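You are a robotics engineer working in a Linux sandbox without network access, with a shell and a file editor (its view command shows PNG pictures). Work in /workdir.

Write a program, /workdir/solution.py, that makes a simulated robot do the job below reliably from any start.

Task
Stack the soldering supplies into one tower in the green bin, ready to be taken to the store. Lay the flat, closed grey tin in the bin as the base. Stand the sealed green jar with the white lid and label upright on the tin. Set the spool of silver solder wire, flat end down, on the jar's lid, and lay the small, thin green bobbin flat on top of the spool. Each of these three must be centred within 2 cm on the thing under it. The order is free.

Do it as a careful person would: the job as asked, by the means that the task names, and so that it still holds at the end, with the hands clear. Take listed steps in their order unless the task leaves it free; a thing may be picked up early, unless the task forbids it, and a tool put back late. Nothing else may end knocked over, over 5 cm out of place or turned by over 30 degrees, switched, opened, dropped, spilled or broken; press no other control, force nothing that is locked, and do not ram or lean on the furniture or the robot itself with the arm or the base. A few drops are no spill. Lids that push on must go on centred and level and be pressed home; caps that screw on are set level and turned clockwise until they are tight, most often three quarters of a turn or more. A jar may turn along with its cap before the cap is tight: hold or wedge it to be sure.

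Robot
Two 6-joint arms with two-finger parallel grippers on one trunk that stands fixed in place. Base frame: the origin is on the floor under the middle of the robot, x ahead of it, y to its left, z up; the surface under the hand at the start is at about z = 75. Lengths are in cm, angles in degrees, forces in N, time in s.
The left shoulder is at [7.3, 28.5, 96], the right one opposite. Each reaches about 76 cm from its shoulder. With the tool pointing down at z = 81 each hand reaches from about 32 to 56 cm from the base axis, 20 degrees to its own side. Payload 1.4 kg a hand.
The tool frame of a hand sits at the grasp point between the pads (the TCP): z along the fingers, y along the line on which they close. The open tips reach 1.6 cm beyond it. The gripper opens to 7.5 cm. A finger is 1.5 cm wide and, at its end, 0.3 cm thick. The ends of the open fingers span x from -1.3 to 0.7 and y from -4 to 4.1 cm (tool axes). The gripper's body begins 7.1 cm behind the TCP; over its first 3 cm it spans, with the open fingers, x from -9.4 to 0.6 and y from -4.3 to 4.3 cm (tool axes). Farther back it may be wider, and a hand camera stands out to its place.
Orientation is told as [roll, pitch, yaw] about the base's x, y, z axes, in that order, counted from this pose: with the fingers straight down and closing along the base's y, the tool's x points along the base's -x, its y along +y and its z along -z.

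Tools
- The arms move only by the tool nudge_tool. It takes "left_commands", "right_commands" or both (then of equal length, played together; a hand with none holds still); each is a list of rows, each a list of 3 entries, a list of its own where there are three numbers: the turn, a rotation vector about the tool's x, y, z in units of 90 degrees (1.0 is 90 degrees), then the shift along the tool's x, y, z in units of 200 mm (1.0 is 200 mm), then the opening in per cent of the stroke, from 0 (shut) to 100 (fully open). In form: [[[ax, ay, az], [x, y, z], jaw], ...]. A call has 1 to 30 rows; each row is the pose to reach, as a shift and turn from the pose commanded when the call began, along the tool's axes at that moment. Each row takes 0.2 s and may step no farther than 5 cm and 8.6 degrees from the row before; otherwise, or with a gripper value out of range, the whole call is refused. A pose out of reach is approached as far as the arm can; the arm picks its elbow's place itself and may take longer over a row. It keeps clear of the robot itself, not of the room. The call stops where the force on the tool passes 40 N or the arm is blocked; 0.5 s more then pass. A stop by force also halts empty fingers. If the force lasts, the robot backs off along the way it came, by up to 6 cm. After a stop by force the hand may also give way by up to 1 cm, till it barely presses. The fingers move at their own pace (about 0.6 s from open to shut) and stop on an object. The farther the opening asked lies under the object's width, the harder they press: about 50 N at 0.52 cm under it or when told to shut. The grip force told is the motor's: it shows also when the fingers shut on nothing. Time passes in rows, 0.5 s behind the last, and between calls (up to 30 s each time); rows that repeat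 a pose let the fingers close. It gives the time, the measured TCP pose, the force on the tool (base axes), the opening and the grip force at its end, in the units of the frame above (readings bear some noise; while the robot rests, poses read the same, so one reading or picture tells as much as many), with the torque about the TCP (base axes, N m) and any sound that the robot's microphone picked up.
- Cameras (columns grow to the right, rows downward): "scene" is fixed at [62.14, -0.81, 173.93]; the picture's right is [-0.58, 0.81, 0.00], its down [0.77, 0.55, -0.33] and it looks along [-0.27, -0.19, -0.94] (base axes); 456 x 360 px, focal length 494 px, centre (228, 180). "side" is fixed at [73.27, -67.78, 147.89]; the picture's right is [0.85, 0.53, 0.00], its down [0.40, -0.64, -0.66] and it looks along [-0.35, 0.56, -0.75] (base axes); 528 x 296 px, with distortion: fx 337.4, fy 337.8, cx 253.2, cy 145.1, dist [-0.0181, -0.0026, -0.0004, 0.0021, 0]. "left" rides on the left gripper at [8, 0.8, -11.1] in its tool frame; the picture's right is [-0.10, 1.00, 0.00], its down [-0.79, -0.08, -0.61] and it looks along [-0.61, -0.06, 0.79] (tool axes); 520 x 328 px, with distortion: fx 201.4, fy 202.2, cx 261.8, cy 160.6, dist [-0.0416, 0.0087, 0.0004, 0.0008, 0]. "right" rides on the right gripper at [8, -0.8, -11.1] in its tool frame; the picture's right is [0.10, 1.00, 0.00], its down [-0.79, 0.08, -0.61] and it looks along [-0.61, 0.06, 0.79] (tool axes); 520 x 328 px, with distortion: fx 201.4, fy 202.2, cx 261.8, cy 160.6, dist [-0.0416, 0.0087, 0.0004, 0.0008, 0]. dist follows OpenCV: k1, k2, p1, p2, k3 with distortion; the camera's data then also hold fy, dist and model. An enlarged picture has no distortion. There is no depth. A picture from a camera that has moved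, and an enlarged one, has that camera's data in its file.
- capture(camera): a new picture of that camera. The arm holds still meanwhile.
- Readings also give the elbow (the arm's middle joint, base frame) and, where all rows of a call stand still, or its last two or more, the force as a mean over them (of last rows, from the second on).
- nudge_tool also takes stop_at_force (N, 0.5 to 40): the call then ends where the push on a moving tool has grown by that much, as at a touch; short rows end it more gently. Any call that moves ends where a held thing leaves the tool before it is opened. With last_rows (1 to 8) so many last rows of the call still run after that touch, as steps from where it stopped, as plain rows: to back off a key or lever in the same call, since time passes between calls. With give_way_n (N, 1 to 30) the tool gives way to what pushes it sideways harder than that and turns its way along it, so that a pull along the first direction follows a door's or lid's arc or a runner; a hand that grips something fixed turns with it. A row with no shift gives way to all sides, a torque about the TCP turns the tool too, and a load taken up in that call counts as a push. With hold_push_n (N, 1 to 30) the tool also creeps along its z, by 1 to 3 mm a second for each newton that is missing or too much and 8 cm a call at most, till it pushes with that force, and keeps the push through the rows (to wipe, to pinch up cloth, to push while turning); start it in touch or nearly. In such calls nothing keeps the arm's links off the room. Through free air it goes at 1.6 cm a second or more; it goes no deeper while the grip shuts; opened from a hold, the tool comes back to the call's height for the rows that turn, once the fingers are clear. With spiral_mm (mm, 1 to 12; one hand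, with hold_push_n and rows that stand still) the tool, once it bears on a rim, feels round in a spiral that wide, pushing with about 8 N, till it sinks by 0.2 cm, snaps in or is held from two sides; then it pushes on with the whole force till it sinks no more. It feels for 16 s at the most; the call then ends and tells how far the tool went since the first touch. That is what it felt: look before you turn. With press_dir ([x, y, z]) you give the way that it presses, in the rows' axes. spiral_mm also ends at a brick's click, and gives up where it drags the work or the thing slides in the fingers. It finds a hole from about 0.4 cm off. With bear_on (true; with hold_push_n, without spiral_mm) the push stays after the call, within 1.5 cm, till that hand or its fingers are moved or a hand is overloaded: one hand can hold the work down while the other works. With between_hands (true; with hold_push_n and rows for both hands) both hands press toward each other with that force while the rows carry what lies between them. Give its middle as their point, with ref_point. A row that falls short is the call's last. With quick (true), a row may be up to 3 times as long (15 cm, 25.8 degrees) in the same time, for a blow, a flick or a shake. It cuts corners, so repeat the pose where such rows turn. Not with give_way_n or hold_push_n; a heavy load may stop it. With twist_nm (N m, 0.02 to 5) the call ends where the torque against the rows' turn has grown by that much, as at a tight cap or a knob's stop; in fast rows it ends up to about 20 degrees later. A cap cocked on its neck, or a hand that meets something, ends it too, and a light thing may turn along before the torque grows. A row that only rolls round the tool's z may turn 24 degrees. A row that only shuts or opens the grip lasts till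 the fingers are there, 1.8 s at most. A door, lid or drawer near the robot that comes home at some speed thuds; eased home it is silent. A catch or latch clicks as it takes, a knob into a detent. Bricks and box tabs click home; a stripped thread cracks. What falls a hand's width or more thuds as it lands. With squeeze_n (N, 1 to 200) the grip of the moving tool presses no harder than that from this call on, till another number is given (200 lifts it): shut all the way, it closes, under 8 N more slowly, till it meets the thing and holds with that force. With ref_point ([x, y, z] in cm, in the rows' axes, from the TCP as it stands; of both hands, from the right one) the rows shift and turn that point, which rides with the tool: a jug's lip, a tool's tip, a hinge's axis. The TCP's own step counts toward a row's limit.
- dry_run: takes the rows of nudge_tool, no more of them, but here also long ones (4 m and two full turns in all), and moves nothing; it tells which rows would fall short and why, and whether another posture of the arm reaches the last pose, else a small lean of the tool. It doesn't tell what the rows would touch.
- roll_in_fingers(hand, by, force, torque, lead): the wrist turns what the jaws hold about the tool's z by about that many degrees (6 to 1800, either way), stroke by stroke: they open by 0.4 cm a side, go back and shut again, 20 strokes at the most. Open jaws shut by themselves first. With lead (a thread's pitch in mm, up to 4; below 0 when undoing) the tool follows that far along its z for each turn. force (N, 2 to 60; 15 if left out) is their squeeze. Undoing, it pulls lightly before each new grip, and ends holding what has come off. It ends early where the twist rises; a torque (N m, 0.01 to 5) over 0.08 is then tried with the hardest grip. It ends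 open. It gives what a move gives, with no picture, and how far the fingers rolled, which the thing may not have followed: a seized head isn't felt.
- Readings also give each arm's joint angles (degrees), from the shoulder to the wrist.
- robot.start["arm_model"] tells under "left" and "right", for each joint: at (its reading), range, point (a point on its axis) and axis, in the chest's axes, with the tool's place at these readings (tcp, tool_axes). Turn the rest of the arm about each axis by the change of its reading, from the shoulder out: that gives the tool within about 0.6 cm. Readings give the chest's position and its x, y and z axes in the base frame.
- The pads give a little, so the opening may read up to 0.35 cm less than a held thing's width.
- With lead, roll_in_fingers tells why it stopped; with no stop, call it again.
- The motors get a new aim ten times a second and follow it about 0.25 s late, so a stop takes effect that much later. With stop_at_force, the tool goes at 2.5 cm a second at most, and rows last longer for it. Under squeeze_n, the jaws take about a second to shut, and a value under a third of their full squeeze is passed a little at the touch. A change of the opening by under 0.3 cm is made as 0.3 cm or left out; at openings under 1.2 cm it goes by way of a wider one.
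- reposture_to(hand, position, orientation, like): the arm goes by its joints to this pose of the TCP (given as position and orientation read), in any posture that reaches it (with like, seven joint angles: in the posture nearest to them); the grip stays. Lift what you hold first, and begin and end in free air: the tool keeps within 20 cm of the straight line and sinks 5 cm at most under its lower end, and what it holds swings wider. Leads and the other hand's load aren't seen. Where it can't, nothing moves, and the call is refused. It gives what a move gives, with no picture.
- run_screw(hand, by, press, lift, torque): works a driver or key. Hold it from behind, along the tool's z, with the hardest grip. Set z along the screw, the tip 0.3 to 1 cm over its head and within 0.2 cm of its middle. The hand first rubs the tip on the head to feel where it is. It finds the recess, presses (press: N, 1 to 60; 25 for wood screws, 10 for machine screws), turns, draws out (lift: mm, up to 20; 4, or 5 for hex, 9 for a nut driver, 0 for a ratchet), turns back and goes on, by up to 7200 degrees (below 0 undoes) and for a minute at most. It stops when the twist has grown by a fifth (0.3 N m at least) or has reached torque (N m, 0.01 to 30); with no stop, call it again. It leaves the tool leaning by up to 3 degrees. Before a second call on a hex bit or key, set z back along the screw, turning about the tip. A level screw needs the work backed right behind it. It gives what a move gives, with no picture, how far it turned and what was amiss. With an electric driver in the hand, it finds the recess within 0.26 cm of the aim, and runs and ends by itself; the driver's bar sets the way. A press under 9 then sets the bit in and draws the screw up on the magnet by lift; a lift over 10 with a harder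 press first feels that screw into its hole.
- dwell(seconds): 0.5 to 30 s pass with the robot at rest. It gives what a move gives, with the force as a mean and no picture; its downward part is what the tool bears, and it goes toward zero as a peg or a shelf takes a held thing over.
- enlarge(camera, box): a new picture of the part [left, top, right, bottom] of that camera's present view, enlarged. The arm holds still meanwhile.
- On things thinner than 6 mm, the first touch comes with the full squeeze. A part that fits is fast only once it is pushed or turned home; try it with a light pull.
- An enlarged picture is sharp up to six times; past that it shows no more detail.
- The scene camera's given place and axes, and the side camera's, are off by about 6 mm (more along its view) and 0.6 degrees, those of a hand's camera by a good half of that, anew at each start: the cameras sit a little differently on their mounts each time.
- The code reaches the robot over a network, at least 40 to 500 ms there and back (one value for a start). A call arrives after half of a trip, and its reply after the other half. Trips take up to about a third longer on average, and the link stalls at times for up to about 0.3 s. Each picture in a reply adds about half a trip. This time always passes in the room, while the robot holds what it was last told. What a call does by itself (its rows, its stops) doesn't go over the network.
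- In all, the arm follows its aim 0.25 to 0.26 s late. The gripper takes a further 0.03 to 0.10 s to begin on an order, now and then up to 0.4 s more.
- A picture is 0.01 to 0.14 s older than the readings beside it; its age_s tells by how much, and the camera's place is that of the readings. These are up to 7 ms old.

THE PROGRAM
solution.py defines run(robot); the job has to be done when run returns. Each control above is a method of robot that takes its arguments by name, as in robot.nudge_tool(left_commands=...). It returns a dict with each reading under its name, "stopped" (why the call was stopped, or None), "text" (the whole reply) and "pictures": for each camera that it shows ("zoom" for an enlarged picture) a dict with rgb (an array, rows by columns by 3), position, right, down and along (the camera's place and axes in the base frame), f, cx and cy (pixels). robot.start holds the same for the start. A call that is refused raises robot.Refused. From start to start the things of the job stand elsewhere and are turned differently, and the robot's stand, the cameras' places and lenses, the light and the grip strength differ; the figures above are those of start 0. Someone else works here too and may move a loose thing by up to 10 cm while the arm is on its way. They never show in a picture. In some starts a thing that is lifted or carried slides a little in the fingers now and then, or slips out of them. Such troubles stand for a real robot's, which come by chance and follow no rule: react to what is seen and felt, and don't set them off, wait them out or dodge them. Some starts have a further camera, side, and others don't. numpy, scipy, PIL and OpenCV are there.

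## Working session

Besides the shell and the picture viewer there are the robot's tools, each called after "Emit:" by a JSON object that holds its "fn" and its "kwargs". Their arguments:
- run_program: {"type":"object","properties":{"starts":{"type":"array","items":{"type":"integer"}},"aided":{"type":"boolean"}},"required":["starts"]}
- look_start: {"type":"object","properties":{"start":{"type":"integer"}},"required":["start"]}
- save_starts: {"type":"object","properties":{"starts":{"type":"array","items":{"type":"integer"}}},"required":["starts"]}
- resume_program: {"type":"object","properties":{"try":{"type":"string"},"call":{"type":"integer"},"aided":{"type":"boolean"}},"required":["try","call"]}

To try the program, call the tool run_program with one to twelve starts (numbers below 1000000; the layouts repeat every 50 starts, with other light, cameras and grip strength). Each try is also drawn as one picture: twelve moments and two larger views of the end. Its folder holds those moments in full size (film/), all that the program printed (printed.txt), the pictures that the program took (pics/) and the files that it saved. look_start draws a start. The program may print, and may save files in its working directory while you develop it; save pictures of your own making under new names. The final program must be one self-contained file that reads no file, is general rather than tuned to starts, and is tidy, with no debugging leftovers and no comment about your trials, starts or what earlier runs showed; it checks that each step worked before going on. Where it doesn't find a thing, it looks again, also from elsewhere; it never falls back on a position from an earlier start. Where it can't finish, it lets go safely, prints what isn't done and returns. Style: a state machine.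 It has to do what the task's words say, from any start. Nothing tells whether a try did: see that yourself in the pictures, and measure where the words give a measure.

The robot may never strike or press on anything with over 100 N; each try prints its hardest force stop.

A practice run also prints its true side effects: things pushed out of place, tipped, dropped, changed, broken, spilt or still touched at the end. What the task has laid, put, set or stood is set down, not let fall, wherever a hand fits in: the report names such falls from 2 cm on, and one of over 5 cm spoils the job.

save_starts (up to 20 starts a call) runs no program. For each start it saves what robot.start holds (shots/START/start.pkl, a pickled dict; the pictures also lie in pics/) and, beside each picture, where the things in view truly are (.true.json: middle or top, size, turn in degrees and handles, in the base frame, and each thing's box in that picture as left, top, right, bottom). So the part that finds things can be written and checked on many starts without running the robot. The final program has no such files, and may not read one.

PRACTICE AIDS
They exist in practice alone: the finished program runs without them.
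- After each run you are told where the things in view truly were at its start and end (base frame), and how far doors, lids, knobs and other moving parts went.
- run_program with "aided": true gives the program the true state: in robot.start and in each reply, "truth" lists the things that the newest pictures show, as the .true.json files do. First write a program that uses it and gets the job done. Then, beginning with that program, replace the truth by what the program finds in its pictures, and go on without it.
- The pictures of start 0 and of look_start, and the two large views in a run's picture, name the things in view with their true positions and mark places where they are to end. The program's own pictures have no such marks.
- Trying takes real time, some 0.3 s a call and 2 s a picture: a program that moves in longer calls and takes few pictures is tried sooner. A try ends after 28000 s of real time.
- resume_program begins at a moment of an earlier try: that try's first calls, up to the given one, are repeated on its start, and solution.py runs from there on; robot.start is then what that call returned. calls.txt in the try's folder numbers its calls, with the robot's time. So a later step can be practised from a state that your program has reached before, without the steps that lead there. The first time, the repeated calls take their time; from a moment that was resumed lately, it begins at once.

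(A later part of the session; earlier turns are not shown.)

View /workdir/pics/a.png

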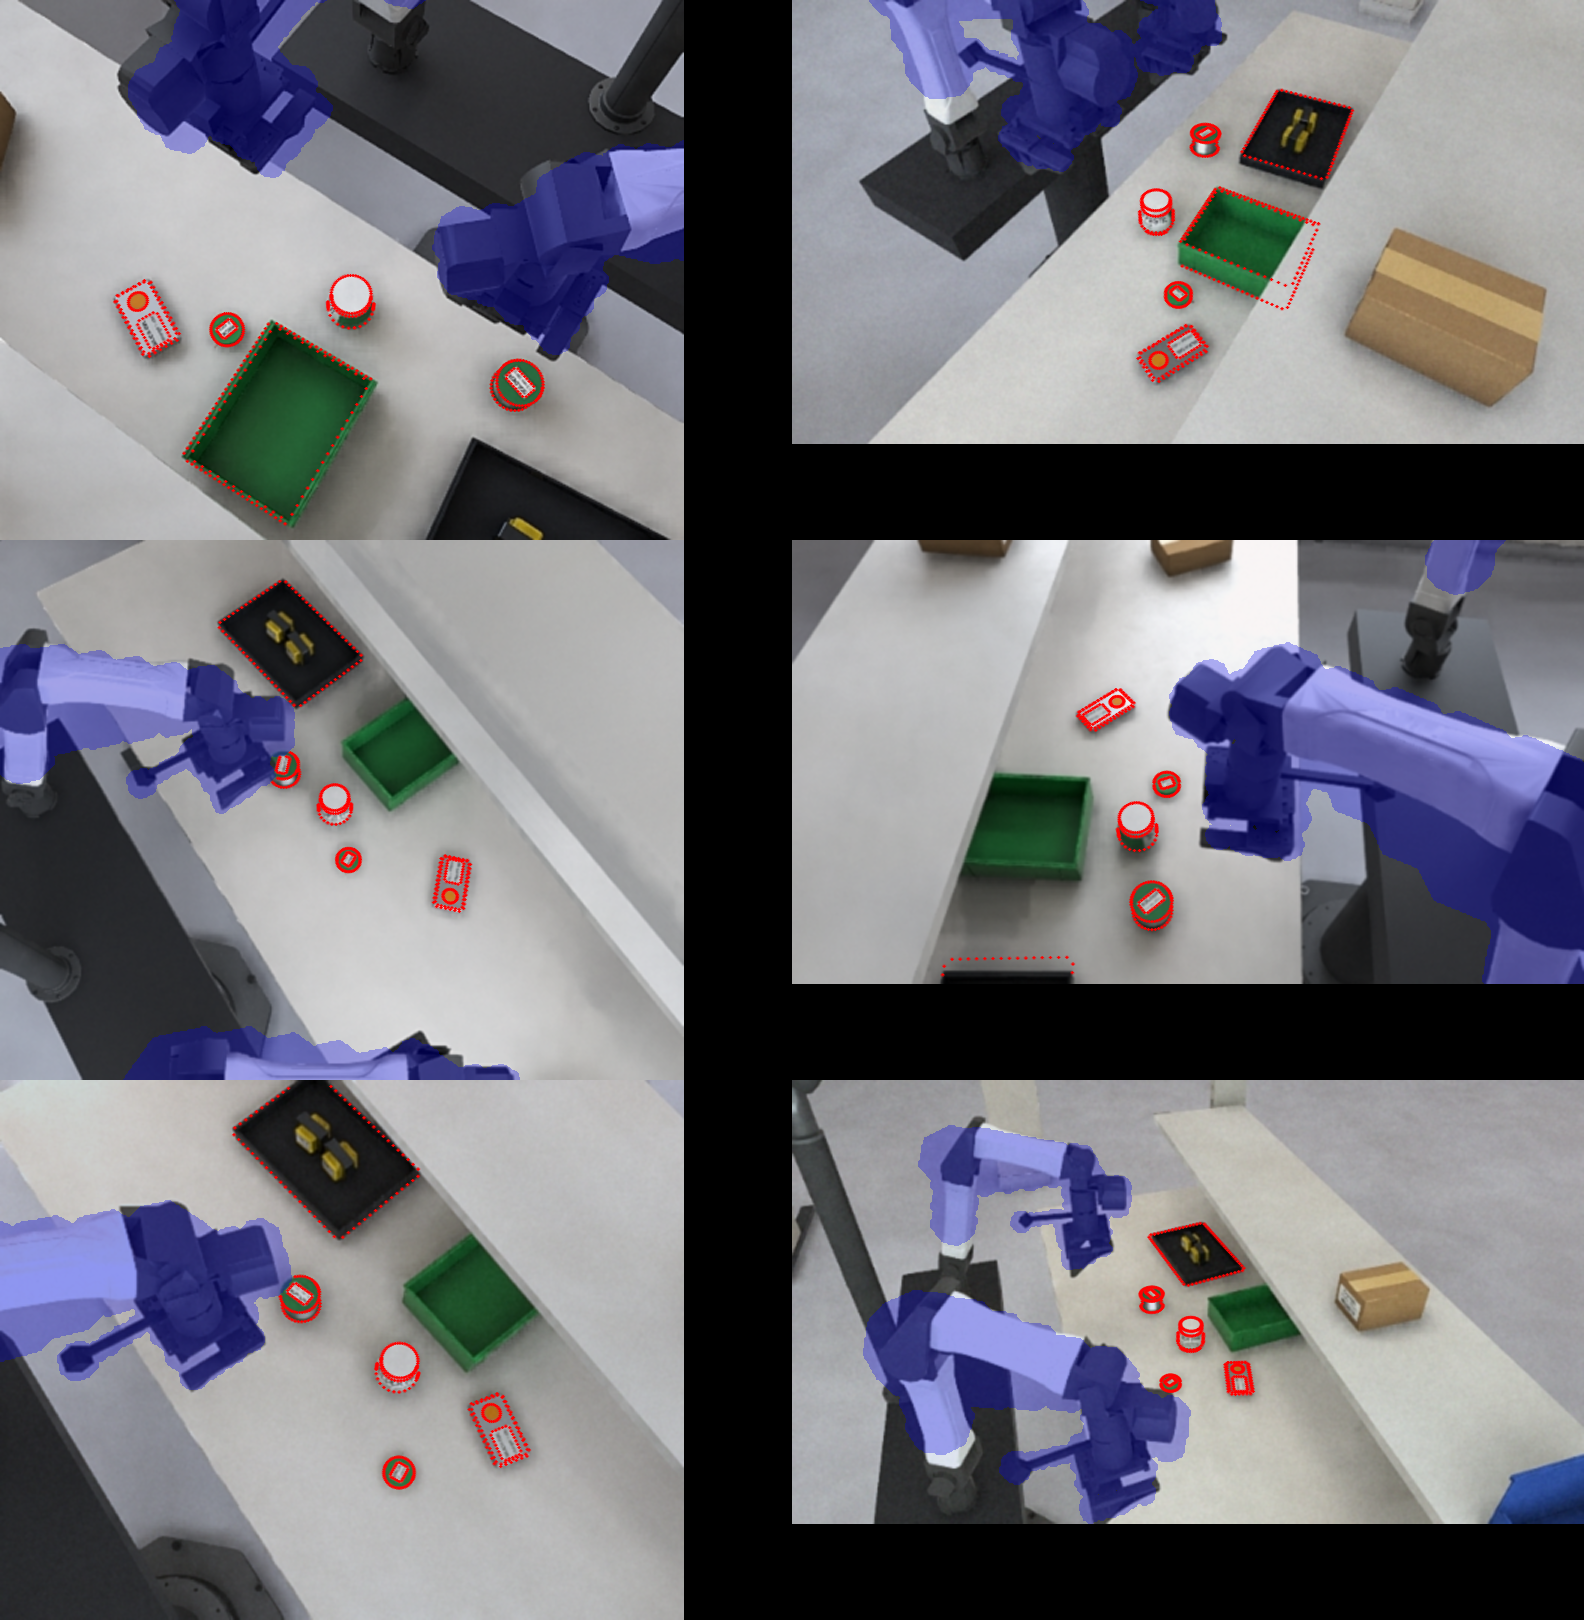

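Emit:
{"fn": "run_program", "kwargs": {"starts": [2,4,3,1], "aided": true}}

```text
start 2: the program ran to its end; ended at 211 s after 141 calls; force stops 0; side effects: none; picture: runs/011_start2/film.png
truly, at the start (base frame, cm): desiccant tin middle [53.3, -36.4, 75.7], turned 89.0 degrees; green pass bin 901 top [55.0, -10.2, 75.4], turned -86.0 degrees; cold paste jar middle [37.0, -12.2, 78.0], turned -30.0 degrees; solder spool middle [34.0, 5.9, 77.0], turned -85.0 degrees; solder wick bobbin middle [31.8, -35.4, 75.4], turned 130.0 degrees; lid middle [37.0, -12.2, 80.6], turned -30.0 degrees; small transformer middle [50.3, 21.4, 77.7], turned -88.0 degrees; green pass bin middle [55.0, -10.2, 78.0], turned -86.0 degrees; black antistatic tray middle [50.0, 24.8, 76.2], turned -83.0 degrees; small transformer middle [49.8, 28.3, 77.7], turned -79.0 degrees
truly, at the end (base frame, cm): desiccant tin middle [53.3, -10.3, 76.1], turned 54.0 degrees; green pass bin 901 top [55.0, -10.2, 75.4], turned -86.0 degrees; cold paste jar middle [53.5, -10.4, 79.8], turned -42.0 degrees; solder spool middle [53.4, -10.6, 85.1], turned -131.0 degrees; solder wick bobbin middle [53.3, -10.4, 87.6], turned -165.0 degrees; pin headers box middle [50.0, -70.0, 78.0], turned -60.0 degrees; small transformer middle [49.8, 28.3, 77.7], turned -79.0 degrees; black antistatic tray middle [50.0, 24.8, 76.2], turned -83.0 degrees; small transformer middle [50.3, 21.4, 77.7], turned -88.0 degrees
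0.  -0.   0.2] 0.2 lead [-0.2 -0.1 -0.6] [-0.1  0.2 -0.1]
  #125 jaws 0.0 -> 4.28 F33.5 z76.99
  #126 r to(1) [ 31.1 -35.2  80.  -41.8  20.2  -0.2] err [ 0.2 -0.   0.2] 0.5 lead [ 0.3 -0.2  0.4] [-0.2 -0.6 -0.2]
  #127 r to(2) [ 51.9 -10.7  93.6  22.8  20.2   0. ] err [-0.1  0.1  0.2] 0.3 lead [ 0.1  0.1 -0.4] [-0.1  0.7  0.5]
  #128 look [ 0.1 -0.7 -0.1] [-0.2 -0.7 -0.2] bin m0.88 s0.6 e-0.5,+0.5 | tra m1.00 s0.7 | tin m0.90 s0.2 e-0.4,+0.3 | jar m0.69 s0.7 e-0.4,+0.3 | spo m0.92 s0.9 e-0.4,+0.4 | HELD m0.97 tilt1 e-0.3,+0.6,-0.1 tt0
  #129 r to(1) [ 52.7 -10.4  92.   22.8  21.    0. ] err [-0.   0.2  0.2] 0.5 lead [ 0.3  0.3 -0.4] [ 0.4  0.2 -0.1]
  #130 r to(1) [ 52.7 -10.4  90.5  22.8  21.    0. ] err [0.3 0.3 0.4] 0.8 lead [-0.  -0.  -0.8] [-0.1  0.8 -0.1]
  #131 look [0. 0. 0.] [-0.1  0.1  0.1] bin m0.91 s0.5 e-0.4,+0.5 | tra m1.00 s0.6 | tin? m0.95 s0.2 e-0.4,+0.3 | jar m0.68 s0.4 e-0.5,+0.3 | spo m0.95 s0.8 e-0.4,+0.3 | HELD m1.00 tilt1 e-0.4,+0.4,-0.1 tt1
  #132 r to(1) [ 52.7 -10.4  90.   22.8  21.3   0. ] err [-0.1  0.1 -0.9] 1.0 lead [ 0.1 -0.1  0.1] [ 0.1 -0.2 -0.2]
  #133 r to(1) [ 52.7 -10.4  89.4  22.8  21.3   0. ] err [-0.1  0.  -0.3] 0.5 lead [ 0.2 -0.1  0.4] [ 0.1 -0.7 -0.2]
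  #134 down [-0.02  0.   -0.01] [ 0.  -0.1  0.1]
  #135 jaws 6.5 -> 6.49 F0.1 z89.06
  #136 r to(1) [ 52.7 -10.4  91.5  22.8  21.1   0.2] err [-0.1 -0.   0.1] 0.0 lead [ 0.2 -0.2  0.1] [-0.1 -0.1 -0.2]
  #137 r to(1) [ 51.9 -10.8  94.7  22.8  20.    0. ] err [-0.1 -0.  -0.3] 0.3 lead [ 0.2 -0.2  0.1] [-0.3 -0.  -0.2]
  #138 look [-0.1  0.  -0. ] [0.2 0.1 0.1] bin m0.91 s0.7 e-0.4,+0.4 | tra m1.00 s0.7 | tin m0.86 s0.2 e-0.3,+0.3 | jar m0.65 s0.4 e-0.6,+0.2 | spo m0.95 s0.8 e-0.3,+0.3 | bob m0.84 s1.0 e-0.3,+0.3
[check -> CHOOSE] t=206 cpu=9 tin[ 53.  -10.   75.4]  jar[ 52.9 -10.2  76.8]  spo[ 53.1 -10.3  83.1]  bob[ 53.  -10.1  87.1]
  #139 r to(1) [ 26. -50.  95. -35.   5.   0.] err [-0.  0. -0.] 0.4 lead [ 0.1 -0.1 -0.1] [ 0.3 -0.  -0. ]
  #140 look [ 0.1 -0.2  0.2] [ 0.2 -0.2  0.5] bin m0.97 s1.0 | tra m1.00 s1.0 | tin m0.94 s0.4 e-0.5,+0.3 | jar m0.73 s0.6 e-0.5,+0.3 | spo m0.73 s0.8 e-0.3,+0.3 | bob m0.97 s1.0 e-0.4,+0.3
  #141 look [-0.2  0.  -0.1] [ 0.1 -0.1  0.1] bin m0.95 s0.7 | tra m0.89 s0.4 | tin m0.78 s0.2 e-0.2,+1.6 | jar m0.84 s0.8 e-0.4,+0.3 | spo m0.69 s0.7 e-0.3,+0.3 | bob m0.82 s0.6 e-0.4,+0.3
[inspect -> FINISH] t=211 cpu=10 tin[ 53.  -10.   75.4]  jar[ 52.9 -10.2  76.8]  spo[ 53.1 -10.3  83.1]  bob[ 53.  -10.1  87.1]
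The tower stands in the bin.

start 4: the program ran to its end; ended at 267 s after 146 calls; force stops 0; side effects: none; picture: runs/011_start4/film.png
truly, at the start (base frame, cm): desiccant tin middle [66.4, -35.9, 75.7], turned 143.0 degrees; green pass bin 901 top [55.0, -15.8, 75.4], turned -86.0 degrees; cold paste jar middle [37.0, -17.8, 78.0], turned -30.0 degrees; solder spool middle [35.2, -4.3, 77.0], turned 156.0 degrees; solder wick bobbin middle [45.6, -32.2, 75.4], turned 139.0 degrees; lid middle [37.0, -17.8, 80.6], turned -30.0 degrees; small transformer middle [50.3, 15.8, 77.7], turned -88.0 degrees; black antistatic tray middle [50.0, 19.2, 76.2], turned -83.0 degrees; small transformer middle [49.8, 22.7, 77.7], turned -79.0 degrees; green pass bin middle [55.0, -15.8, 78.0], turned -86.0 degrees
truly, at the end (base frame, cm): desiccant tin middle [54.7, -15.8, 76.1], turned -176.0 degrees; green pass bin 901 top [55.0, -15.8, 75.4], turned -86.0 degrees; cold paste jar middle [54.5, -15.9, 79.8], turned -34.0 degrees; solder spool middle [54.3, -16.0, 85.1], turned 130.0 degrees; solder wick bobbin middle [54.2, -16.0, 87.6], turned 159.0 degrees; pin headers box middle [50.0, -75.0, 78.0], turned -60.0 degrees; small transformer middle [49.8, 22.7, 77.7], turned -79.0 degrees; black antistatic tray middle [50.0, 19.2, 76.2], turned -83.0 degrees
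 -0.2] 0.4 lead [ 0.1 -0.1 -0.2] [-0.1  0.2 -0.2]
  #128 r to(1) [ 45.3 -33.   77.3  -4.4  25.    0. ] err [-0.3  0.  -0. ] 0.7 lead [ 0.4 -0.1 -0.2] [-0.4 -0.5 -0.2]
  #129 r to(1) [ 45.3 -33.   76.7  -4.4  25.    0. ] err [ 0.2 -0.1  0.3] 0.3 lead [ 0.2 -0.  -0.5] [-0.1 -0.4 -0.1]
  #130 jaws 0.0 -> 4.25 F36.5 z76.97
  #131 r to(1) [ 45.9 -33.   80.   -4.5  26.1  -0.1] err [0.1 0.  0.1] 0.1 lead [ 0.4 -0.1  0.7] [-0.2 -1.1 -0.1]
  #132 r to(2) [ 53.7 -16.8  93.6  15.4  26.1   0. ] err [0.1 0.1 0.1] 0.4 lead [-0.1  0.2 -0.3] [-0.2  0.5  0.3]
  #133 look [ 0.3 -0.2 -0.2] [-0.2  0.1 -0.2] bin m0.92 s0.5 e+0.2,-0.6 | tra m1.00 s0.5 | jar m0.83 s0.3 e+0.2,-0.6 | spo m0.97 s0.9 e+0.4,-0.6 | HELD m0.88 tilt0 e+0.2,-0.4,+0.1 tt0
  #134 r to(1) [ 54.9 -16.5  92.   15.4  26.6   0. ] err [-0.1 -0.1 -0.1] 0.6 lead [ 0.2  0.3 -0.4] [ 0.  -0.4 -0.1]
  #135 r to(1) [ 54.9 -16.5  90.5  15.4  26.6   0. ] err [0.3 0.1 0.3] 0.7 lead [-0.1  0.2 -0.6] [-0.2  0.2 -0.1]
  #136 look [0. 0. 0.] [-0.  0.  0.] bin m0.92 s0.5 e+0.2,-0.6 | tra m1.00 s0.5 | jar m0.91 s0.3 e+0.2,-0.6 | spo m0.93 s0.8 e+0.4,-0.6 | HELD m0.95 tilt0 e+0.4,-0.6,-0.1 tt1
  #137 r to(1) [ 54.8 -16.5  90.   15.4  27.2   0. ] err [-0.1  0.  -0.6] 0.6 lead [-0.   0.2 -0.1] [ 0.1 -0.3 -0.1]
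  #138 r to(1) [ 54.8 -16.5  89.4  15.4  27.2   0. ] err [-0.1  0.  -0.3] 0.4 lead [0.  0.1 0.2] [ 0.2 -0.7 -0.1]
  #139 down [-0.05  0.01  0.  ] [ 0.  -0.3 -0. ]
  #140 jaws 6.5 -> 6.55 F0.1 z89.10
  #141 r to(1) [ 54.8 -16.5  91.5  15.4  26.9  -0.1] err [-0.  -0.  -0.2] 0.2 lead [0.1 0.2 1.1] [ 0.3 -1.1 -0.1]
  #142 r to(1) [ 53.3 -17.   94.7  15.4  25.    0. ] err [-0.   0.  -0.1] 0.1 lead [0.  0.2 1. ] [ 0.4 -0.9 -0.2]
  #143 look [ 0. -0. -0.] [0.  0.1 0.1] bin m0.89 s0.6 e+0.2,-0.6 | tra m1.00 s0.6 | jar m0.81 s0.4 e+0.1,-0.6 | spo m0.89 s0.8 e+0.4,-0.6 | bob m0.97 s1.0 e+0.5,-0.5
[check -> CHOOSE] t=260 cpu=10 tin[ 55.1 -16.3  75.4]  jar[ 54.6 -16.5  76.8]  spo[ 54.7 -16.6  83.1]  bob[ 54.7 -16.5  87.1]
  #144 r to(1) [ 26. -50.  95. -35.   5.   0.] err [-0.1  0.  -0.1] 0.5 lead [ 0.1 -0.1 -0. ] [ 0.3 -0.2  0.2]
  #145 look [0.3 0.  0.4] [-0.3 -0.2  0.2] bin m0.91 s1.0 | tra m1.00 s1.0 | tin m0.76 s0.5 e+0.4,-0.5 | jar? m0.63 s0.2 e+0.2,-0.6 | spo m0.61 s0.8 e+0.4,-0.6 | bob m0.83 s1.0 e+0.4,-0.5
  #146 look [0. 0. 0.] [0. 0. 0.] bin? m0.85 s0.1 | tra? m0.00 s0.1
[inspect -> FINISH] t=265 cpu=10 tin[ 55.1 -16.3  75.4]  jar[ 54.6 -16.5  76.8]  spo[ 54.7 -16.6  83.1]  bob[ 54.7 -16.5  87.1]
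The tower stands in the bin.

start 3: the program ran to its end; ended at 334 s after 181 calls; force stops 0; side effects: none; picture: runs/011_start3/film.png
truly, at the start (base frame, cm): desiccant tin middle [61.1, -21.4, 75.7], turned -136.0 degrees; green pass bin 901 top [69.4, 5.0, 75.4], turned -86.0 degrees; cold paste jar middle [51.4, 3.0, 78.0], turned -30.0 degrees; solder spool middle [47.4, 15.0, 77.0], turned -133.0 degrees; solder wick bobbin middle [47.9, -7.0, 75.4], turned -153.0 degrees; lid middle [51.4, 3.0, 80.6], turned -30.0 degrees; pin headers box middle [50.0, -70.0, 78.0], turned -60.0 degrees; green pass bin middle [69.4, 5.0, 78.0], turned -86.0 degrees
truly, at the end (base frame, cm): desiccant tin middle [66.8, 3.0, 76.1], turned -180.0 degrees; green pass bin 901 top [66.9, 3.2, 75.4], turned -90.0 degrees; cold paste jar middle [66.7, 2.9, 79.8], turned -38.0 degrees; solder spool middle [67.3, 3.3, 85.1], turned -90.0 degrees; solder wick bobbin middle [67.4, 3.2, 87.6], turned -142.0 degrees; pin headers box middle [50.0, -70.0, 78.0], turned -60.0 degrees; small transformer middle [64.2, 43.5, 77.7], turned -79.0 degrees; black antistatic tray middle [64.4, 40.0, 76.2], turned -83.0 degrees; small transformer middle [64.7, 36.6, 77.7], turned -88.0 degrees
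4 lead [ 0.  -0.2  0.5] [-0.4 -1.   0.2]
  #164 look [ 0.  -0.   0.2] [ 0.1  0.1 -0.4] tra m0.82 s0.7 | bin m0.94 s0.8 e+0.2,-0.7 | tin m0.67 s0.5 e+0.2,-0.6 | jar m0.79 s0.7 e+0.3,-0.9 | spo m0.97 s0.4 e+0.2,-0.9 | bob? m0.00 s0.1 e+0.2,-0.8
  #165 l to(1) [46.8  8.  84.7  2.2 36.   0. ] err [0.1 0.2 0. ] 0.5 lead [ 0.2 -0.3 -0.2] [-0.1 -0.2 -0.3]
  #166 l to(1) [46.8  8.  83.4  2.2 36.   0. ] err [ 0.5 -0.3  0.5] 1.2 lead [-0.2 -0.1 -0.7] [ 0.3  0.8 -0.4]
  #167 look [-0.  0. -0.] [ 0.2 -0.1 -0.1] tra m0.84 s0.6 | bin m0.95 s0.8 e+0.1,-0.7 | tin? m0.66 s0.2 e+0.2,-0.6 | jar m0.80 s0.7 e+0.4,-0.8 | spo m0.96 s0.3 e+0.3,-0.9
  #168 l to(1) [46.8  8.1 83.   2.  36.   0. ] err [-0.1 -0.2 -0.3] 0.3 lead [-0.1  0.1 -0.4] [ 0.4  0.7 -0.2]
  #169 l to(1) [46.8  8.1 81.2  2.  36.   0. ] err [-0.  -0.   0.1] 0.4 lead [-0.1  0.2 -0.6] [0.3 0.5 0.1]
  #170 l to(1) [46.8  8.1 80.6  2.  36.   0. ] err [ 0.1 -0.  -0. ] 0.4 lead [-0.2  0.2 -0.5] [0.2 0.1 0.1]
  #171 jaws 0.0 -> 0.76 F45.3 z80.56
  #172 l to(1) [48.4  8.5 80.6  2.2 35.9  0.1] err [-0.9 -0.   0. ] 1.1 lead [ 0.6  0.1 -0.5] [-0.2 -0.5  0.5]
  #173 l to(1) [55.9 10.  80.6  2.2 35.9  0.1] err [-0.6 -0.7 -0.1] 2.5 lead [ 1.2  0.8 -0.5] [-0.3 -1.9  2.5]
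  #174 l to(1) [59.7 10.7 80.6  2.2 35.9  0.1] err [-0.2 -0.4 -0.1] 1.0 lead [ 1.3  1.2 -0.4] [-0.1 -2.4  3.4]
  #175 jaws 3.0 -> 2.94 F0.0 z80.85
  #176 l to(1) [60.6 11.2 84.5  3.7 37.6 -0.3] err [-0.1  0.  -0.2] 0.3 lead [0.4 0.1 1.2] [-0.1 -1.2  0.6]
  #177 l to(1) [55.7 11.9 87.7  2.7 30.   0. ] err [-0.   0.  -0.4] 0.3 lead [-0.4 -0.2  0.7] [-0.5  0.  -0.2]
  #178 look [ 0.2  0.  -0. ] [-0.5  0.1  0.4] tra m0.90 s0.6 | bin m0.89 s0.9 e+0.3,-0.7 | tin m0.75 s0.4 e+0.4,-0.4 | jar m0.62 s0.5 e+0.9,-0.3 | spo? m0.00 s0.1 e+0.6,-0.9
[check -> CHOOSE] t=327 cpu=16 tin[67.2  2.6 75.4]  jar[67.6  2.6 76.8]  spo[67.9  2.4 83.1]  bob[67.9  2.3 87.1]
  #179 l to(1) [26. 50. 95. 35.  5.  0.] err [-0.  -0.1 -0.2] 0.3 lead [0.1 0.1 0.1] [-0.6  0.2  0.2]
  #180 look [ 0.4  0.6 -0.6] [-0.4 -0.1 -0.2] tra m1.00 s1.0 | bin m0.74 s1.0 | tin m0.79 s0.4 e+1.1,-0.4 | jar m0.79 s0.6 e+0.9,-0.7 | spo m0.72 s0.6 e+0.9,-0.7 | bob m0.74 s1.0 e+0.4,-1.1
  #181 look [ 0.1 -0.3 -0.4] [-0.  -0.1 -0.4] tra m1.00 s0.2 | bin m0.67 s1.0 | tin m0.83 s0.6 e+0.9,-0.4 | jar m0.73 s0.7 e+0.9,-0.9 | spo m0.67 s0.7 e+0.7,-2.0 | bob m0.93 s1.0 e+0.8,-0.8
[inspect -> FINISH] t=333 cpu=17 tin[67.2  2.6 75.4]  jar[67.6  2.6 76.8]  spo[67.9  2.4 83.1]  bob[67.9  2.3 87.1]
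The tower stands in the bin.

start 1: the program ran to its end; ended at 625 s after 427 calls; force stops 0; side effects: none; picture: runs/011_start1/film.png
truly, at the start (base frame, cm): desiccant tin middle [69.7, -13.3, 75.7], turned 42.0 degrees; green pass bin 901 top [61.2, 5.0, 75.4], turned -86.0 degrees; cold paste jar middle [43.2, 3.0, 78.0], turned -30.0 degrees; solder spool middle [35.0, 20.0, 77.0], turned 7.0 degrees; solder wick bobbin middle [35.6, -14.9, 75.4], turned 22.0 degrees; lid middle [43.2, 3.0, 80.6], turned -30.0 degrees; green pass bin middle [61.2, 5.0, 78.0], turned -86.0 degrees; pin headers box middle [50.0, -70.0, 78.0], turned -60.0 degrees; small transformer middle [56.5, 36.6, 77.7], turned -88.0 degrees; black antistatic tray middle [56.2, 40.0, 76.2], turned -83.0 degrees; small transformer middle [56.0, 43.5, 77.7], turned -79.0 degrees
truly, at the end (base frame, cm): desiccant tin middle [59.7, 5.0, 76.1], turned -176.0 degrees; green pass bin 901 top [61.2, 5.0, 75.4], turned -86.0 degrees; cold paste jar middle [59.6, 4.9, 79.8], turned 19.0 degrees; solder spool middle [58.8, 4.2, 85.1], turned 103.0 degrees; solder wick bobbin middle [58.8, 4.3, 87.6], turned 29.0 degrees; small transformer middle [56.0, 43.5, 77.7], turned -79.0 degrees; pin headers box middle [50.0, -70.0, 78.0], turned -60.0 degrees; black antistatic tray middle [56.2, 40.0, 76.2], turned -83.0 degrees; small transformer middle [56.5, 36.6, 77.7], turned -88.0 degrees
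3 -0.5]
  #410 r to(1) [ 34.7 -16.8  76.6  25.   41.    0. ] err [-0.3 -0.1  0.1] 0.7 lead [ 0.5  0.4 -0.3] [ 0.7 -0.8 -0.5]
  #411 jaws 0.0 -> 4.28 F34.9 z76.83
  #412 r to(1) [ 34.9 -16.6  79.8  25.   41.4   0. ] err [0.1 0.1 0.4] 0.4 lead [0.4 0.3 0.3] [ 0.4 -0.7 -0.3]
  #413 r to(2) [55.  -0.  93.4 31.5 41.4  0. ] err [-0.1  0.   0.4] 0.3 lead [ 0.   0.3 -0.6] [0.2 0.3 0.5]
  #414 look [ 0.3  0.  -0.3] [ 0.   0.1 -0.1] bin m0.92 s0.5 e-0.0,-1.8 | tra m1.00 s1.0 | tin? m0.94 s0.1 e-0.1,-1.7 | jar m0.89 s0.3 e-0.4,-2.1 | spo m0.96 s1.0 e+0.0,-1.8 | HELD m0.91 tilt0 e-0.1,-1.7,+0.2 tt1
  #415 r to(1) [58.4  2.1 91.8 31.5 41.4  0. ] err [ 0.  -0.   0.5] 0.4 lead [ 0.   0.1 -0.8] [-0.   0.6 -0.1]
  #416 r to(1) [58.4  2.1 90.3 31.5 41.4  0. ] err [-0.1  0.  -0.4] 0.8 lead [ 0.1  0.1 -0.3] [ 0.3 -0.1 -0.4]
  #417 look [-0.1  0.  -0. ] [-0.1  0.1  0. ] bin m0.94 s0.5 e-0.0,-1.8 | tra m1.00 s0.8 | tin? m0.00 s0.1 e-0.0,-1.7 | jar m0.88 s0.3 e-0.3,-2.1 | spo m0.89 s0.8 e+0.0,-1.8 | HELD m0.87 tilt1 e+0.1,-1.8,-0.1 tt1
  #418 r to(1) [58.4  2.1 89.8 31.5 41.6  0. ] err [-0.   0.1 -0.8] 0.7 lead [ 0.1 -0.1  0.4] [ 0.8 -0.7 -0.4]
  #419 r to(1) [58.4  2.1 89.2 31.5 41.6  0. ] err [-0.   0.  -0.2] 0.2 lead [ 0.1 -0.1  0.7] [ 0.9 -0.8 -0.4]
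  #420 down [0.09 0.03 0.1 ] [0.  0.8 0. ]
  #421 jaws 6.5 -> 6.48 F0.0 z88.97
  #422 r to(1) [58.5  2.2 91.4 31.5 42.4  0. ] err [ 0.  -0.   0.2] 0.2 lead [ 0.  -0.1 -0.7] [-0.2  0.7 -0.4]
  #423 r to(1) [52.2 -1.7 94.6 31.5 30.   0. ] err [-0.3 -0.1 -0.6] 1.4 lead [-0.1  0.1  0.9] [ 1.  -0.8 -0.3]
  #424 look [ 0. -0.  0.] [ 0.1 -0.1 -0.1] bin m0.98 s0.8 e-0.0,-1.8 | tra m0.98 s0.9 | tin m0.80 s0.4 e-0.0,-1.7 | jar m0.70 s0.4 e-0.4,-2.1 | spo m0.87 s0.6 e+0.1,-1.9 | bob m1.00 s0.7 e+0.0,-1.8
[check -> CHOOSE] t=620 cpu=28 tin[59.7  3.3 75.4]  jar[59.2  2.8 76.8]  spo[58.9  2.3 83.1]  bob[58.8  2.5 87.1]
  #425 r to(1) [ 26. -50.  95. -35.   5.   0.] err [ 0.2 -0.1  0.2] 0.6 lead [-0.2  0.1 -0.3] [ 0.8  0.1 -0.4]
  #426 look [-0.1  0.3 -0.3] [-0.2  0.  -0.7] bin m0.93 s1.0 | tra m1.00 s1.0 | tin m0.90 s0.4 e+0.0,-1.8 | jar m0.72 s0.7 e-1.6,-3.4 | spo m0.60 s0.8 e+0.1,-1.8 | bob m0.89 s1.0 e+0.1,-1.7
  #427 look [ 0.  -0.9  0.4] [-0.   0.1 -0.2] bin m0.92 s0.9 | tra m0.99 s1.0 | tin m0.93 s0.4 e+0.1,-1.8 | jar m0.62 s0.7 e-1.2,-1.9 | spo m0.81 s0.5 e+0.1,-1.8 | bob m0.67 s1.0 e+0.0,-1.8
[inspect -> FINISH] t=625 cpu=29 tin[59.7  3.3 75.4]  jar[59.2  2.8 76.8]  spo[58.9  2.3 83.1]  bob[58.8  2.5 87.1]
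The tower stands in the bin.
```

```bash
cd /workdir && cat > sm.sh <<'E'
#!/bin/sh
# summary of runs: sm.sh 011 [start]
for d in runs/$1_start${2:-*}; do echo "== $d"; grep -vE "^  #|^\[(check|inspect)" $d/printed.txt | sed -E 's/ +/ /g; s/\. / /g; s/\.\]/]/g; s/\[choose -> APPROACH\] //; s/ cpu=[0-9]+//; s/ hand,//; s/set it on the tower/STACK/; s/put it down at a better place/RELAY/; s/push it to where it can be gripped/RAKE/; s/slide it along the bench/SLIDE/' | awk '/(STACK|RELAY|RAKE|SLIDE)$/{printf "%s ",$0;next}{print}' | cut -c1-${W:-210}; done
E
chmod +x sm.sh; ./sm.sh 011
```

```text
== runs/011_start1
[survey -> CHOOSE] t=21 front 25.0 bin[61.3 3.4 75 ] tin[ 70.2 -15.2 75 ] spo[35.5 18.2 75 ] bob[ 35.7 -16.7 75 ] jar[43.3 1.7 75 ] tra[55.2 34.9 75 ] mounts [[7.95, 0.76, -10.64], [7.94, -1.07, -10.7]]
right tin: RAKE t=21 cost 4.5 take [ 75 -13 77 118 0 -52] leave [ 70 -17 77 118 0 -52]
right tin: RELAY t=46 cost 23.4 take [ 63 -21 77 41 47 0] leave [ 35 -8 77 104 47 0]
left tin: STACK t=80 cost 7.6 take [ 33 -2 77 -75 30 0] leave [58 4 77 -6 30 0]
 TEXT left joints allow a turn about the tool's z of: [120.0, -120.0] / chest position: [-0.01, 0.01, 96.0] / chest axes: [[1.0, 0.0, 0.0], [0.0, 1.0, 0.0], [0.0, 0.0, 1.0]] / stopped in row 6 (left hand): the 
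CARRY: the left arm stopped in row 6 (left hand): the held thing left the tool; the commanded pose is now the measured one
[survey -> CHOOSE] t=117 front 25.0 bin[61.4 3.4 75 ] spo[35.2 18.2 75 ] bob[ 35.5 -16.3 75 ] jar[43.2 1.8 75 ] tra[56.2 38.1 75 ] tin[35.9 -3.2 75 ] mounts [[7.95, 0.76, -10.64], [7.94, -1.07, -10.7]]
left jar: RELAY t=117 cost 9.1 take [ 43 2 78 -37 20 0] leave [39 32 78 3 20 0]
left tin: STACK t=153 cost 3.9 take [ 36 -3 77 -60 34 0] leave [59 3 77 4 34 0]
left jar: STACK t=186 cost 1.5 take [38 32 78 3 38 0] leave [59 4 80 4 38 0]
left spool: STACK t=224 cost 1.4 take [ 35 19 78 -21 38 0] leave [ 59 3 86 -12 38 0]
left spool: STACK t=257 cost 1.6 take [ 58 4 86 -27 38 0] leave [ 59 3 86 -12 38 0]
left spool: STACK t=288 cost 1.5 take [ 58 4 86 -27 38 0] leave [ 59 3 86 -12 38 0]
left spool: STACK t=318 cost 1.9 take [ 58 3 86 -27 38 0] leave [ 60 3 86 -12 38 0]
left spool: STACK t=348 cost 1.4 take [ 58 4 86 -27 38 0] leave [ 59 3 86 -12 38 0]
left spool: STACK t=378 cost 1.5 take [ 58 3 86 -27 38 0] leave [ 59 3 86 -12 38 0]
left spool: STACK t=407 cost 1.6 take [ 58 3 86 -27 38 0] leave [ 59 3 86 -12 38 0]
 TEXT left joints allow a turn about the tool's z of: [120.0, -120.0] / chest position: [-0.01, 0.01, 96.0] / chest axes: [[1.0, 0.0, 0.0], [0.0, 1.0, 0.0], [0.0, 0.0, 1.0]] / stopped in row 10 (left hand): the
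GRASP: the left arm stopped in row 10 (left hand): the held thing left the tool; the commanded pose is now the measured one
[survey -> CHOOSE] t=433 front 25.0 bin[61.2 3 75 ] bob[ 35.5 -16.3 75 ] tra[56.4 38.7 75 ] tin[59.6 3.1 75.4] jar[59.6 2.8 76.8] spo[57.7 3.8 83.1] mounts [[7.95, 0.76, -10.64], [7.94, -1.07, -10.7]]
right spool: STACK t=433 cost 3.2 take [57 4 86 33 44 0] leave [59 3 86 31 44 0]
right spool: STACK t=468 cost 2.4 take [58 2 86 31 44 0] leave [59 3 86 32 44 0]
right spool: STACK t=497 cost 2.8 take [58 2 86 32 44 0] leave [60 3 86 32 44 0]
right spool: STACK t=527 cost 2.4 take [58 2 86 31 44 0] leave [59 3 86 32 44 0]
right spool: STACK t=558 cost 2.8 take [58 2 86 32 44 0] leave [60 3 86 32 44 0]
right bobbin: STACK t=588 cost 1.8 take [ 35 -17 77 25 41 0] leave [58 2 89 31 41 0]
The tower stands in the bin.
== runs/011_start2
[survey -> CHOOSE] t=21 front 24.0 bin[54.8 -9.7 75 ] tra[48.1 25.7 75 ] tin[ 52.5 -35.9 75 ] spo[33.7 6.3 75 ] jar[ 36.7 -11.9 75 ] bob[ 31.7 -35 75 ] mounts [[7.75, 0.61, -11.19], [7.71, -1.06, -10.67]]
right tin: STACK t=21 cost 3.5 take [ 52 -36 77 78 20 0] leave [ 53 -10 77 4 20 0]
[approach -> CHOOSE] t=24
right tin: STACK t=24 cost 3.1 take [ 53 -36 77 -91 20 0] leave [ 53 -10 77 54 20 0]
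 TEXT right joints allow a turn about the tool's z of: [30.0, -210.0] / chest position: [0.0, -0.0, 96.0] / chest axes: [[1.0, 0.0, 0.0], [0.0, 1.0, 0.0], [0.0, 0.0, 1.0]] / stopped in row 7 (right hand): the h
GRASP: the right arm stopped in row 7 (right hand): the held thing left the tool; the commanded pose is now the measured one
[survey -> CHOOSE] t=52 front 24.0 bin[54.5 -9.6 75 ] tra[47.5 25.7 75 ] spo[33.7 6.3 75 ] jar[ 36.7 -11.9 75 ] bob[ 31.3 -35.2 75 ] tin[ 52.9 -36.2 75 ] mounts [[7.75, 0.61, -11.19], [7.71, -1.06, -10.67]]
right tin: STACK t=52 cost 4.5 take [ 53 -37 77 89 20 0] leave [ 53 -10 77 54 20 0]
 TEXT right joints allow a turn about the tool's z of: [220.0, -20.0] / chest position: [0.0, -0.0, 96.0] / chest axes: [[1.0, 0.0, 0.0], [0.0, 1.0, 0.0], [0.0, 0.0, 1.0]] / stopped in row 6 (right hand): the h
CARRY: the right arm stopped in row 6 (right hand): the held thing left the tool; the commanded pose is now the measured one
[survey -> CHOOSE] t=82 front 24.0 bin[54.6 -9.6 75 ] tra[47.4 25.4 75 ] spo[33.5 6.2 75 ] jar[ 36.4 -11.7 75 ] bob[ 31.4 -35.2 75 ] tin[ 50 -35.4 75 ] mounts [[7.75, 0.61, -11.19], [7.71, -1.06, -10.67]]
right tin: STACK t=82 cost 4.8 take [ 50 -36 77 92 20 0] leave [ 53 -10 77 54 20 0]
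right jar: STACK t=115 cost 0.0 take [ 36 -12 78 31 20 0] leave [ 53 -10 80 23 20 0]
right spool: STACK t=146 cost 0.1 take [33 6 78 53 20 0] leave [ 53 -10 86 8 20 0]
right bobbin: STACK t=176 cost 0.2 take [ 31 -35 77 -42 20 0] leave [ 53 -10 89 23 20 0]
The tower stands in the bin.
== runs/011_start3
[survey -> CHOOSE] t=23 front 25.8 tin[ 60.9 -22.9 75 ] bob[47.8 -7.7 75 ] spo[47.9 13.8 75 ] jar[50.9 1.3 75 ] tra[63.3 35 75 ] bin[69.7 3.4 75 ] mounts [[7.86, 0.74, -10.92], [7.91, -0.9, -11.14]]
right bobbin: RELAY t=23 cost 1.2 take [48 -8 77 43 20 0] leave [35 -8 77 37 20 0]
right jar: RELAY t=59 cost 1.5 take [52 2 78 35 25 0] leave [36 4 78 49 25 0]
right bin: SLIDE t=99 cost 5.1 take [63 -4 80 2 48 0] leave [48 -7 80 2 48 0]
right tin: STACK t=133 cost 5.2 take [ 60 -23 77 43 41 0] leave [54 1 77 2 41 0]
right jar: STACK t=171 cost 0.5 take [36 4 78 49 30 0] leave [55 0 80 32 30 0]
left spool: STACK t=212 cost 1.9 take [ 48 14 78 -66 30 0] leave [ 55 0 86 -31 30 0]
[approach -> CHOOSE] t=223
left spool: STACK t=223 cost 1.4 take [ 54 14 78 -79 30 0] leave [ 54 0 86 -31 30 0]
left bobbin: STACK t=260 cost 0.8 take [ 35 -8 77 -53 34 0] leave [ 54 1 89 -31 34 0]
left bin: SLIDE t=296 cost 2.2 take [47 8 81 3 36 0] leave [59 11 81 3 36 0]
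The tower stands in the bin.
== runs/011_start4
[survey -> CHOOSE] t=25 front 24.8 bin[ 55.1 -16.7 75 ] tin[ 66.3 -36.5 75 ] tra[50.1 18.9 75 ] bob[ 45.6 -33.1 75 ] spo[35.3 -5.3 75 ] jar[ 37 -18.8 75 ] mounts [[7.77, 0.98, -10.93], [7.2, -0.84, -10.18]]
right jar: RELAY t=25 cost 15.5 take [ 37 -19 78 20 20 0] leave [31 8 78 57 20 0]
right tin: RELAY t=65 cost 17.3 take [ 65 -36 77 -37 50 0] leave [ 55 -36 77 -7 50 0]
right tin: STACK t=104 cost 2.5 take [ 58 -36 77 -7 30 0] leave [ 55 -17 77 4 30 0]
right jar: STACK t=142 cost 0.1 take [31 8 78 57 25 0] leave [ 55 -17 80 15 25 0]
right spool: STACK t=186 cost 0.1 take [35 -5 78 41 25 0] leave [ 54 -17 86 15 25 0]
right bobbin: STACK t=224 cost 0.1 take [ 45 -33 77 -4 25 0] leave [ 54 -17 89 15 25 0]
The tower stands in the bin.
```

```bash
cd /workdir && awk '/t=186/{f=1} /t=288/{f=0} f' runs/011_start1/printed.txt | sed -E 's/ +/ /g; s/bin m[^|]*\| //; s/tra m[^|]*\| //; s/bob m[^|]*\| //' | cut -c1-190 | tail -58
```

```text
 #126 l to(1) [59.5 3.4 84.4 3.8 37.3 0. ] err [-0.1 0.1 0.3] 0.3 lead [ 1.8 -1.1 2.9] [-2.7 -5.6 0.2]
 #127 l to(1) [59.5 3.4 81.6 3.8 37.3 0. ] err [ 0.1 -0.1 0.3] 0.4 lead [ 1.7 -1. 2.6] [-2.6 -5.3 0.2]
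 #128 l to(1) [59.5 3.4 80.4 3.8 37.3 0. ] err [ 0. -0.2 0.1] 0.6 lead [ 1.7 -0.8 2.5] [-2.1 -4.9 0.4]
 #129 down [-0.05 -0.07 -0.12] [-0.3 0.5 -0.3]
 #130 jaws 7.5 -> 7.50 F0.0 z80.07
 #131 l to(1) [59.5 3.4 86.2 3.5 37.9 -0.3] err [-0. 0. -0.2] 0.6 lead [ 0.2 -0.2 1.2] [-0.6 -1.1 -0. ]
 #132 l to(1) [53.1 6.7 89.9 3.8 30. 0. ] err [-0.2 0.1 -0.3] 0.5 lead [-0. 0.1 0.6] [-0.5 -0.1 0.1]
 #133 look [-0.1 -0.2 0.1] [-0.2 -0. -0.2] tin m0.88 s0.3 e+0.3,-1.6 | jar m0.94 s0.9 e+0.2,-1.6
[check -> CHOOSE] t=224 cpu=13 tin[59.7 3.4 75.4] jar[59.4 3.3 76.8]
left hand, spool: set it on the tower
[choose -> APPROACH] t=224 cpu=13 cost 1.4 take [ 35. 19. 78. -21. 38. 0.] leave [ 59. 3. 86. -12. 38. 0.]
 #134 l to(1) [ 33.8 19.1 85. -21.5 38. 0. ] err [-0.1 -0. -0. ] 0.3 lead [0. 0.1 0.1] [-0.1 -0.3 -0.3]
 #135 look [-0.2 0. -0. ] [ 0.1 -0.3 0.3] spo m0.92 s1.0 e+0.0,-1.4 | jar m0.96 s0.7 e+0.2,-1.7
 #136 l to(1) [ 34.7 18.7 82.7 -21.5 38. 0. ] err [-0.2 -0. -0.3] 0.4 lead [ 0.6 -0.1 0.2] [-0. -0.5 -0.2]
 #137 l to(1) [ 34.7 18.7 81.4 -21.5 38. 0. ] err [ 0.3 -0.1 0.3] 0.0 lead [ 0.3 0. -0.1] [-0. -0.5 -0.2]
 #138 look [0.1 0. 0.1] [-0. -0. 0.2] spo m0.93 s1.0 e-0.0,-1.4 | jar m0.91 s0.6 e+0.2,-1.8
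 #139 l to(1) [ 34.7 18.7 81. -21.5 38. 0. ] err [ 0.2 -0.1 0.1] 0.4 lead [ 0. 0.1 -0.2] [ 0.1 -0.1 -0.2]
 #140 l to(1) [ 34.7 18.7 78.5 -21.5 38. 0. ] err [0. 0. 0.1] 0.5 lead [ 0. 0.1 -0.2] [ 0.4 0.3 -0.4]
 #141 l to(1) [ 34.7 18.7 77.9 -21.5 38. 0. ] err [-0. 0. -0.1] 0.3 lead [ 0. 0.1 -0.1] [ 0.4 0.1 -0.1]
 #142 jaws 0.0 -> 5.83 F34.7 z77.73
 #143 l to(1) [ 34.7 18.7 80.7 -21.8 37.8 0.1] err [ 0.1 -0. 0.1] 0.4 lead [ 1.5 -0.4 1.3] [-1.2 -3.2 0. ]
 #144 l to(2) [ 58.1 3.7 91.5 -11.6 37.8 0. ] err [0.1 0.2 0. ] 0.1 lead [ 0.7 -0.7 1.4] [-1. -2.8 0.3]
 #145 look [ 0.2 0.1 -0.2] [-0.1 0.2 0. ] tin? m0.00 s0.1 e+0.2,-1.7 | jar m0.93 s0.9 e+0.2,-1.7 | HELD m0.75 tilt11 e+0.7,-1.8,-0.7 tt1
 #146 l to(1) [ 58.1 3.3 89.4 -11.6 48.5 0. ] err [ 0. 0.1 -0.3] 0.3 lead [ 1. -0.6 2.9] [-1.8 -4.5 -0.1]
 #147 l to(1) [ 58.1 3.3 87.9 -11.6 48.5 0. ] err [-0. 0.1 0.6] 0.4 lead [ 1. -0.7 2.3] [-1.7 -4.2 -0.2]
 #148 look [ 0.1 0. -0.2] [ 0.1 0.2 -0. ] jar m0.91 s0.8 e+0.2,-1.7 | HELD m0.79 tilt1 e+1.1,-1.7,-0.6 tt11
 #149 l to(1) [ 58. 3.4 87.4 -11.6 48.9 0. ] err [0. 0. 0.2] 0.2 lead [ 1. -0.7 2.2] [-1.5 -4.1 -0.3]
 #150 l to(1) [ 58. 3.4 86.8 -11.6 48.9 0. ] err [0.1 0. 0.6] 0.8 lead [ 1. -0.7 1.5] [-1.5 -3.4 -0. ]
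 #152 down [-0.51 0.29 -0.67] [-0.3 -0.5 0.6]
 #153 jaws 7.5 -> 7.50 F0.0 z85.85
 #154 l to(1) [ 57.5 3.8 90.2 -11.8 48.3 0.6] err [ 0. -0.1 -0.2] 0.2 lead [ 0. -0.2 1.2] [-0.6 -0.9 -0.3]
 #155 l to(1) [ 52.8 6.5 93.8 -11.6 30. 0. ] err [ 0.1 -0.2 0.2] 0.4 lead [-0. 0.2 -0.6] [0. 1. 0.1]
 #156 look [-0.3 -0.2 0.3] [ 0.4 -0.1 -0.4] tin m0.93 s0.4 e+0.0,-1.6 | jar m0.62 s0.5 e+0.5,-1.8 | spo m0.94 s1.0 e+0.0,-1.6
[check -> CHOOSE] t=257 cpu=14 tin[59.5 3.4 75.4] jar[59.7 3.1 76.8] spo[58.1 3.5 83.1]
left hand, spool: set it on the tower
[choose -> APPROACH] t=257 cpu=14 cost 1.6 take [ 58. 4. 86. -27. 38. 0.] leave [ 59. 3. 86. -12. 38. 0.]
 #157 l to(1) [ 56.9 4.1 92.8 -27. 38. 0. ] err [-0.1 0. -0.1] 0.2 lead [ 0.4 -0. -0.2] [-0.1 -0.3 -0.3]
 #158 look [-0. 0.1 0. ] [0.2 0. 0.1] tin? m0.94 s0.1 e-0.0,-1.6 | jar m0.83 s0.2 e+0.6,-1.9 | spo m0.95 s1.0 e-0.0,-1.6
 #159 l to(1) [ 57.8 3.6 90.8 -27. 38. 0. ] err [-0.1 0.1 -0. ] 0.3 lead [ 0.4 -0.2 -0.3] [-0.2 -0.3 -0.5]
 #160 l to(1) [ 57.8 3.6 89.5 -27. 38. 0. ] err [ 0.4 -0.2 0.6] 0.9 lead [ 0. 0. -0.9] [ 0.1 0.5 -0.3]
 #161 look [ 0. 0. -0.] [ 0.1 0. -0. ] tin? m1.00 s0.1 e-0.0,-1.6 | jar? m0.69 s0.2 e+0.6,-1.9 | spo m0.94 s1.0 e-0.0,-1.6
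 #162 l to(1) [ 57.8 3.6 89.1 -27. 38. 0. ] err [-0. 0. -0.4] 0.3 lead [ 0.1 0. -0.5] [-0.1 0.5 -0.1]
 #163 l to(1) [ 57.8 3.6 86.6 -27. 38. 0. ] err [ 0.1 -0.1 0.5] 0.4 lead [-0.1 0.1 -0.9] [0.1 0.7 0.2]
 #164 l to(1) [ 57.8 3.6 86. -27. 38. 0. ] err [-0. -0.1 0. ] 0.2 lead [-0.1 0.2 -1. ] [0.2 0.6 0.4]
 #165 jaws 0.0 -> 5.86 F34.4 z85.70
 #166 l to(1) [ 57.7 3.6 90. -26.9 37.9 -0.2] err [ 0.2 0. -0.3] 0.3 lead [ 1. -0.4 3.2] [-2.1 -4.2 -0. ]
 #167 l to(1) [ 58.5 3.6 91.4 -11.6 37.9 0. ] err [-0.1 0.2 -0.1] 0.2 lead [ 0.9 -0.7 1.5] [-1.1 -3. 0.5]
 #168 look [ 0.2 0. -0.1] [-0.2 0.1 0.1] tin? m0.00 s0.1 e+0.0,-1.7 | jar m0.93 s0.9 e+0.2,-1.8 | HELD m0.77 tilt10 e+0.8,-1.9,-0.7 tt0
 #169 l to(1) [ 58. 3.4 89.2 -11.6 47.6 0. ] err [-0. 0.2 -0.4] 0.5 lead [ 1. -0.7 3. ] [-1.8 -4.8 -0. ]
 #170 l to(1) [ 58. 3.4 87.7 -11.6 47.6 0. ] err [0.1 0. 0.5] 0.5 lead [ 1. -0.7 2.5] [-1.5 -4.3 -0.1]
 #171 look [ 0.1 0. -0.1] [-0.1 0.1 -0.1] jar m0.92 s0.8 e+0.2,-1.8 | HELD m0.78 tilt1 e+1.1,-1.9,-0.6 tt10
 #172 l to(1) [ 58. 3.4 87.2 -11.6 47.7 0. ] err [ 0. -0.1 0.5] 0.8 lead [ 1. -0.7 1.9] [-1.3 -3.5 -0. ]
 #173 l to(1) [ 58. 3.4 86.6 -11.6 47.7 0. ] err [-0. -0. 0.5] 0.6 lead [ 1. -0.7 1.5] [-1.3 -3. 0.2]
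 #175 down [-0.4 0.11 -0.68] [-0.2 -0.7 0.5]
 #176 jaws 7.5 -> 7.50 F0.0 z85.73
 #177 l to(1) [ 57.6 3.6 90. -11.8 47.1 0.5] err [-0.1 0. -0.3] 0.1 lead [ 0.2 -0.2 1.3] [-0.4 -0.9 -0.1]
 #178 l to(1) [ 53.2 6.3 93.8 -11.6 30. 0. ] err [-0.1 -0. 0. ] 0.2 lead [ 0.1 0.1 -0.4] [-0.1 0.7 0.1]
 #179 look [-0.3 -0.2 0.2] [ 0. -0.1 -0.3] tin m0.91 s0.5 e-0.1,-1.6 | jar m0.64 s0.6 e+0.4,-1.9 | spo m0.95 s1.0 e+0.0,-1.7
```

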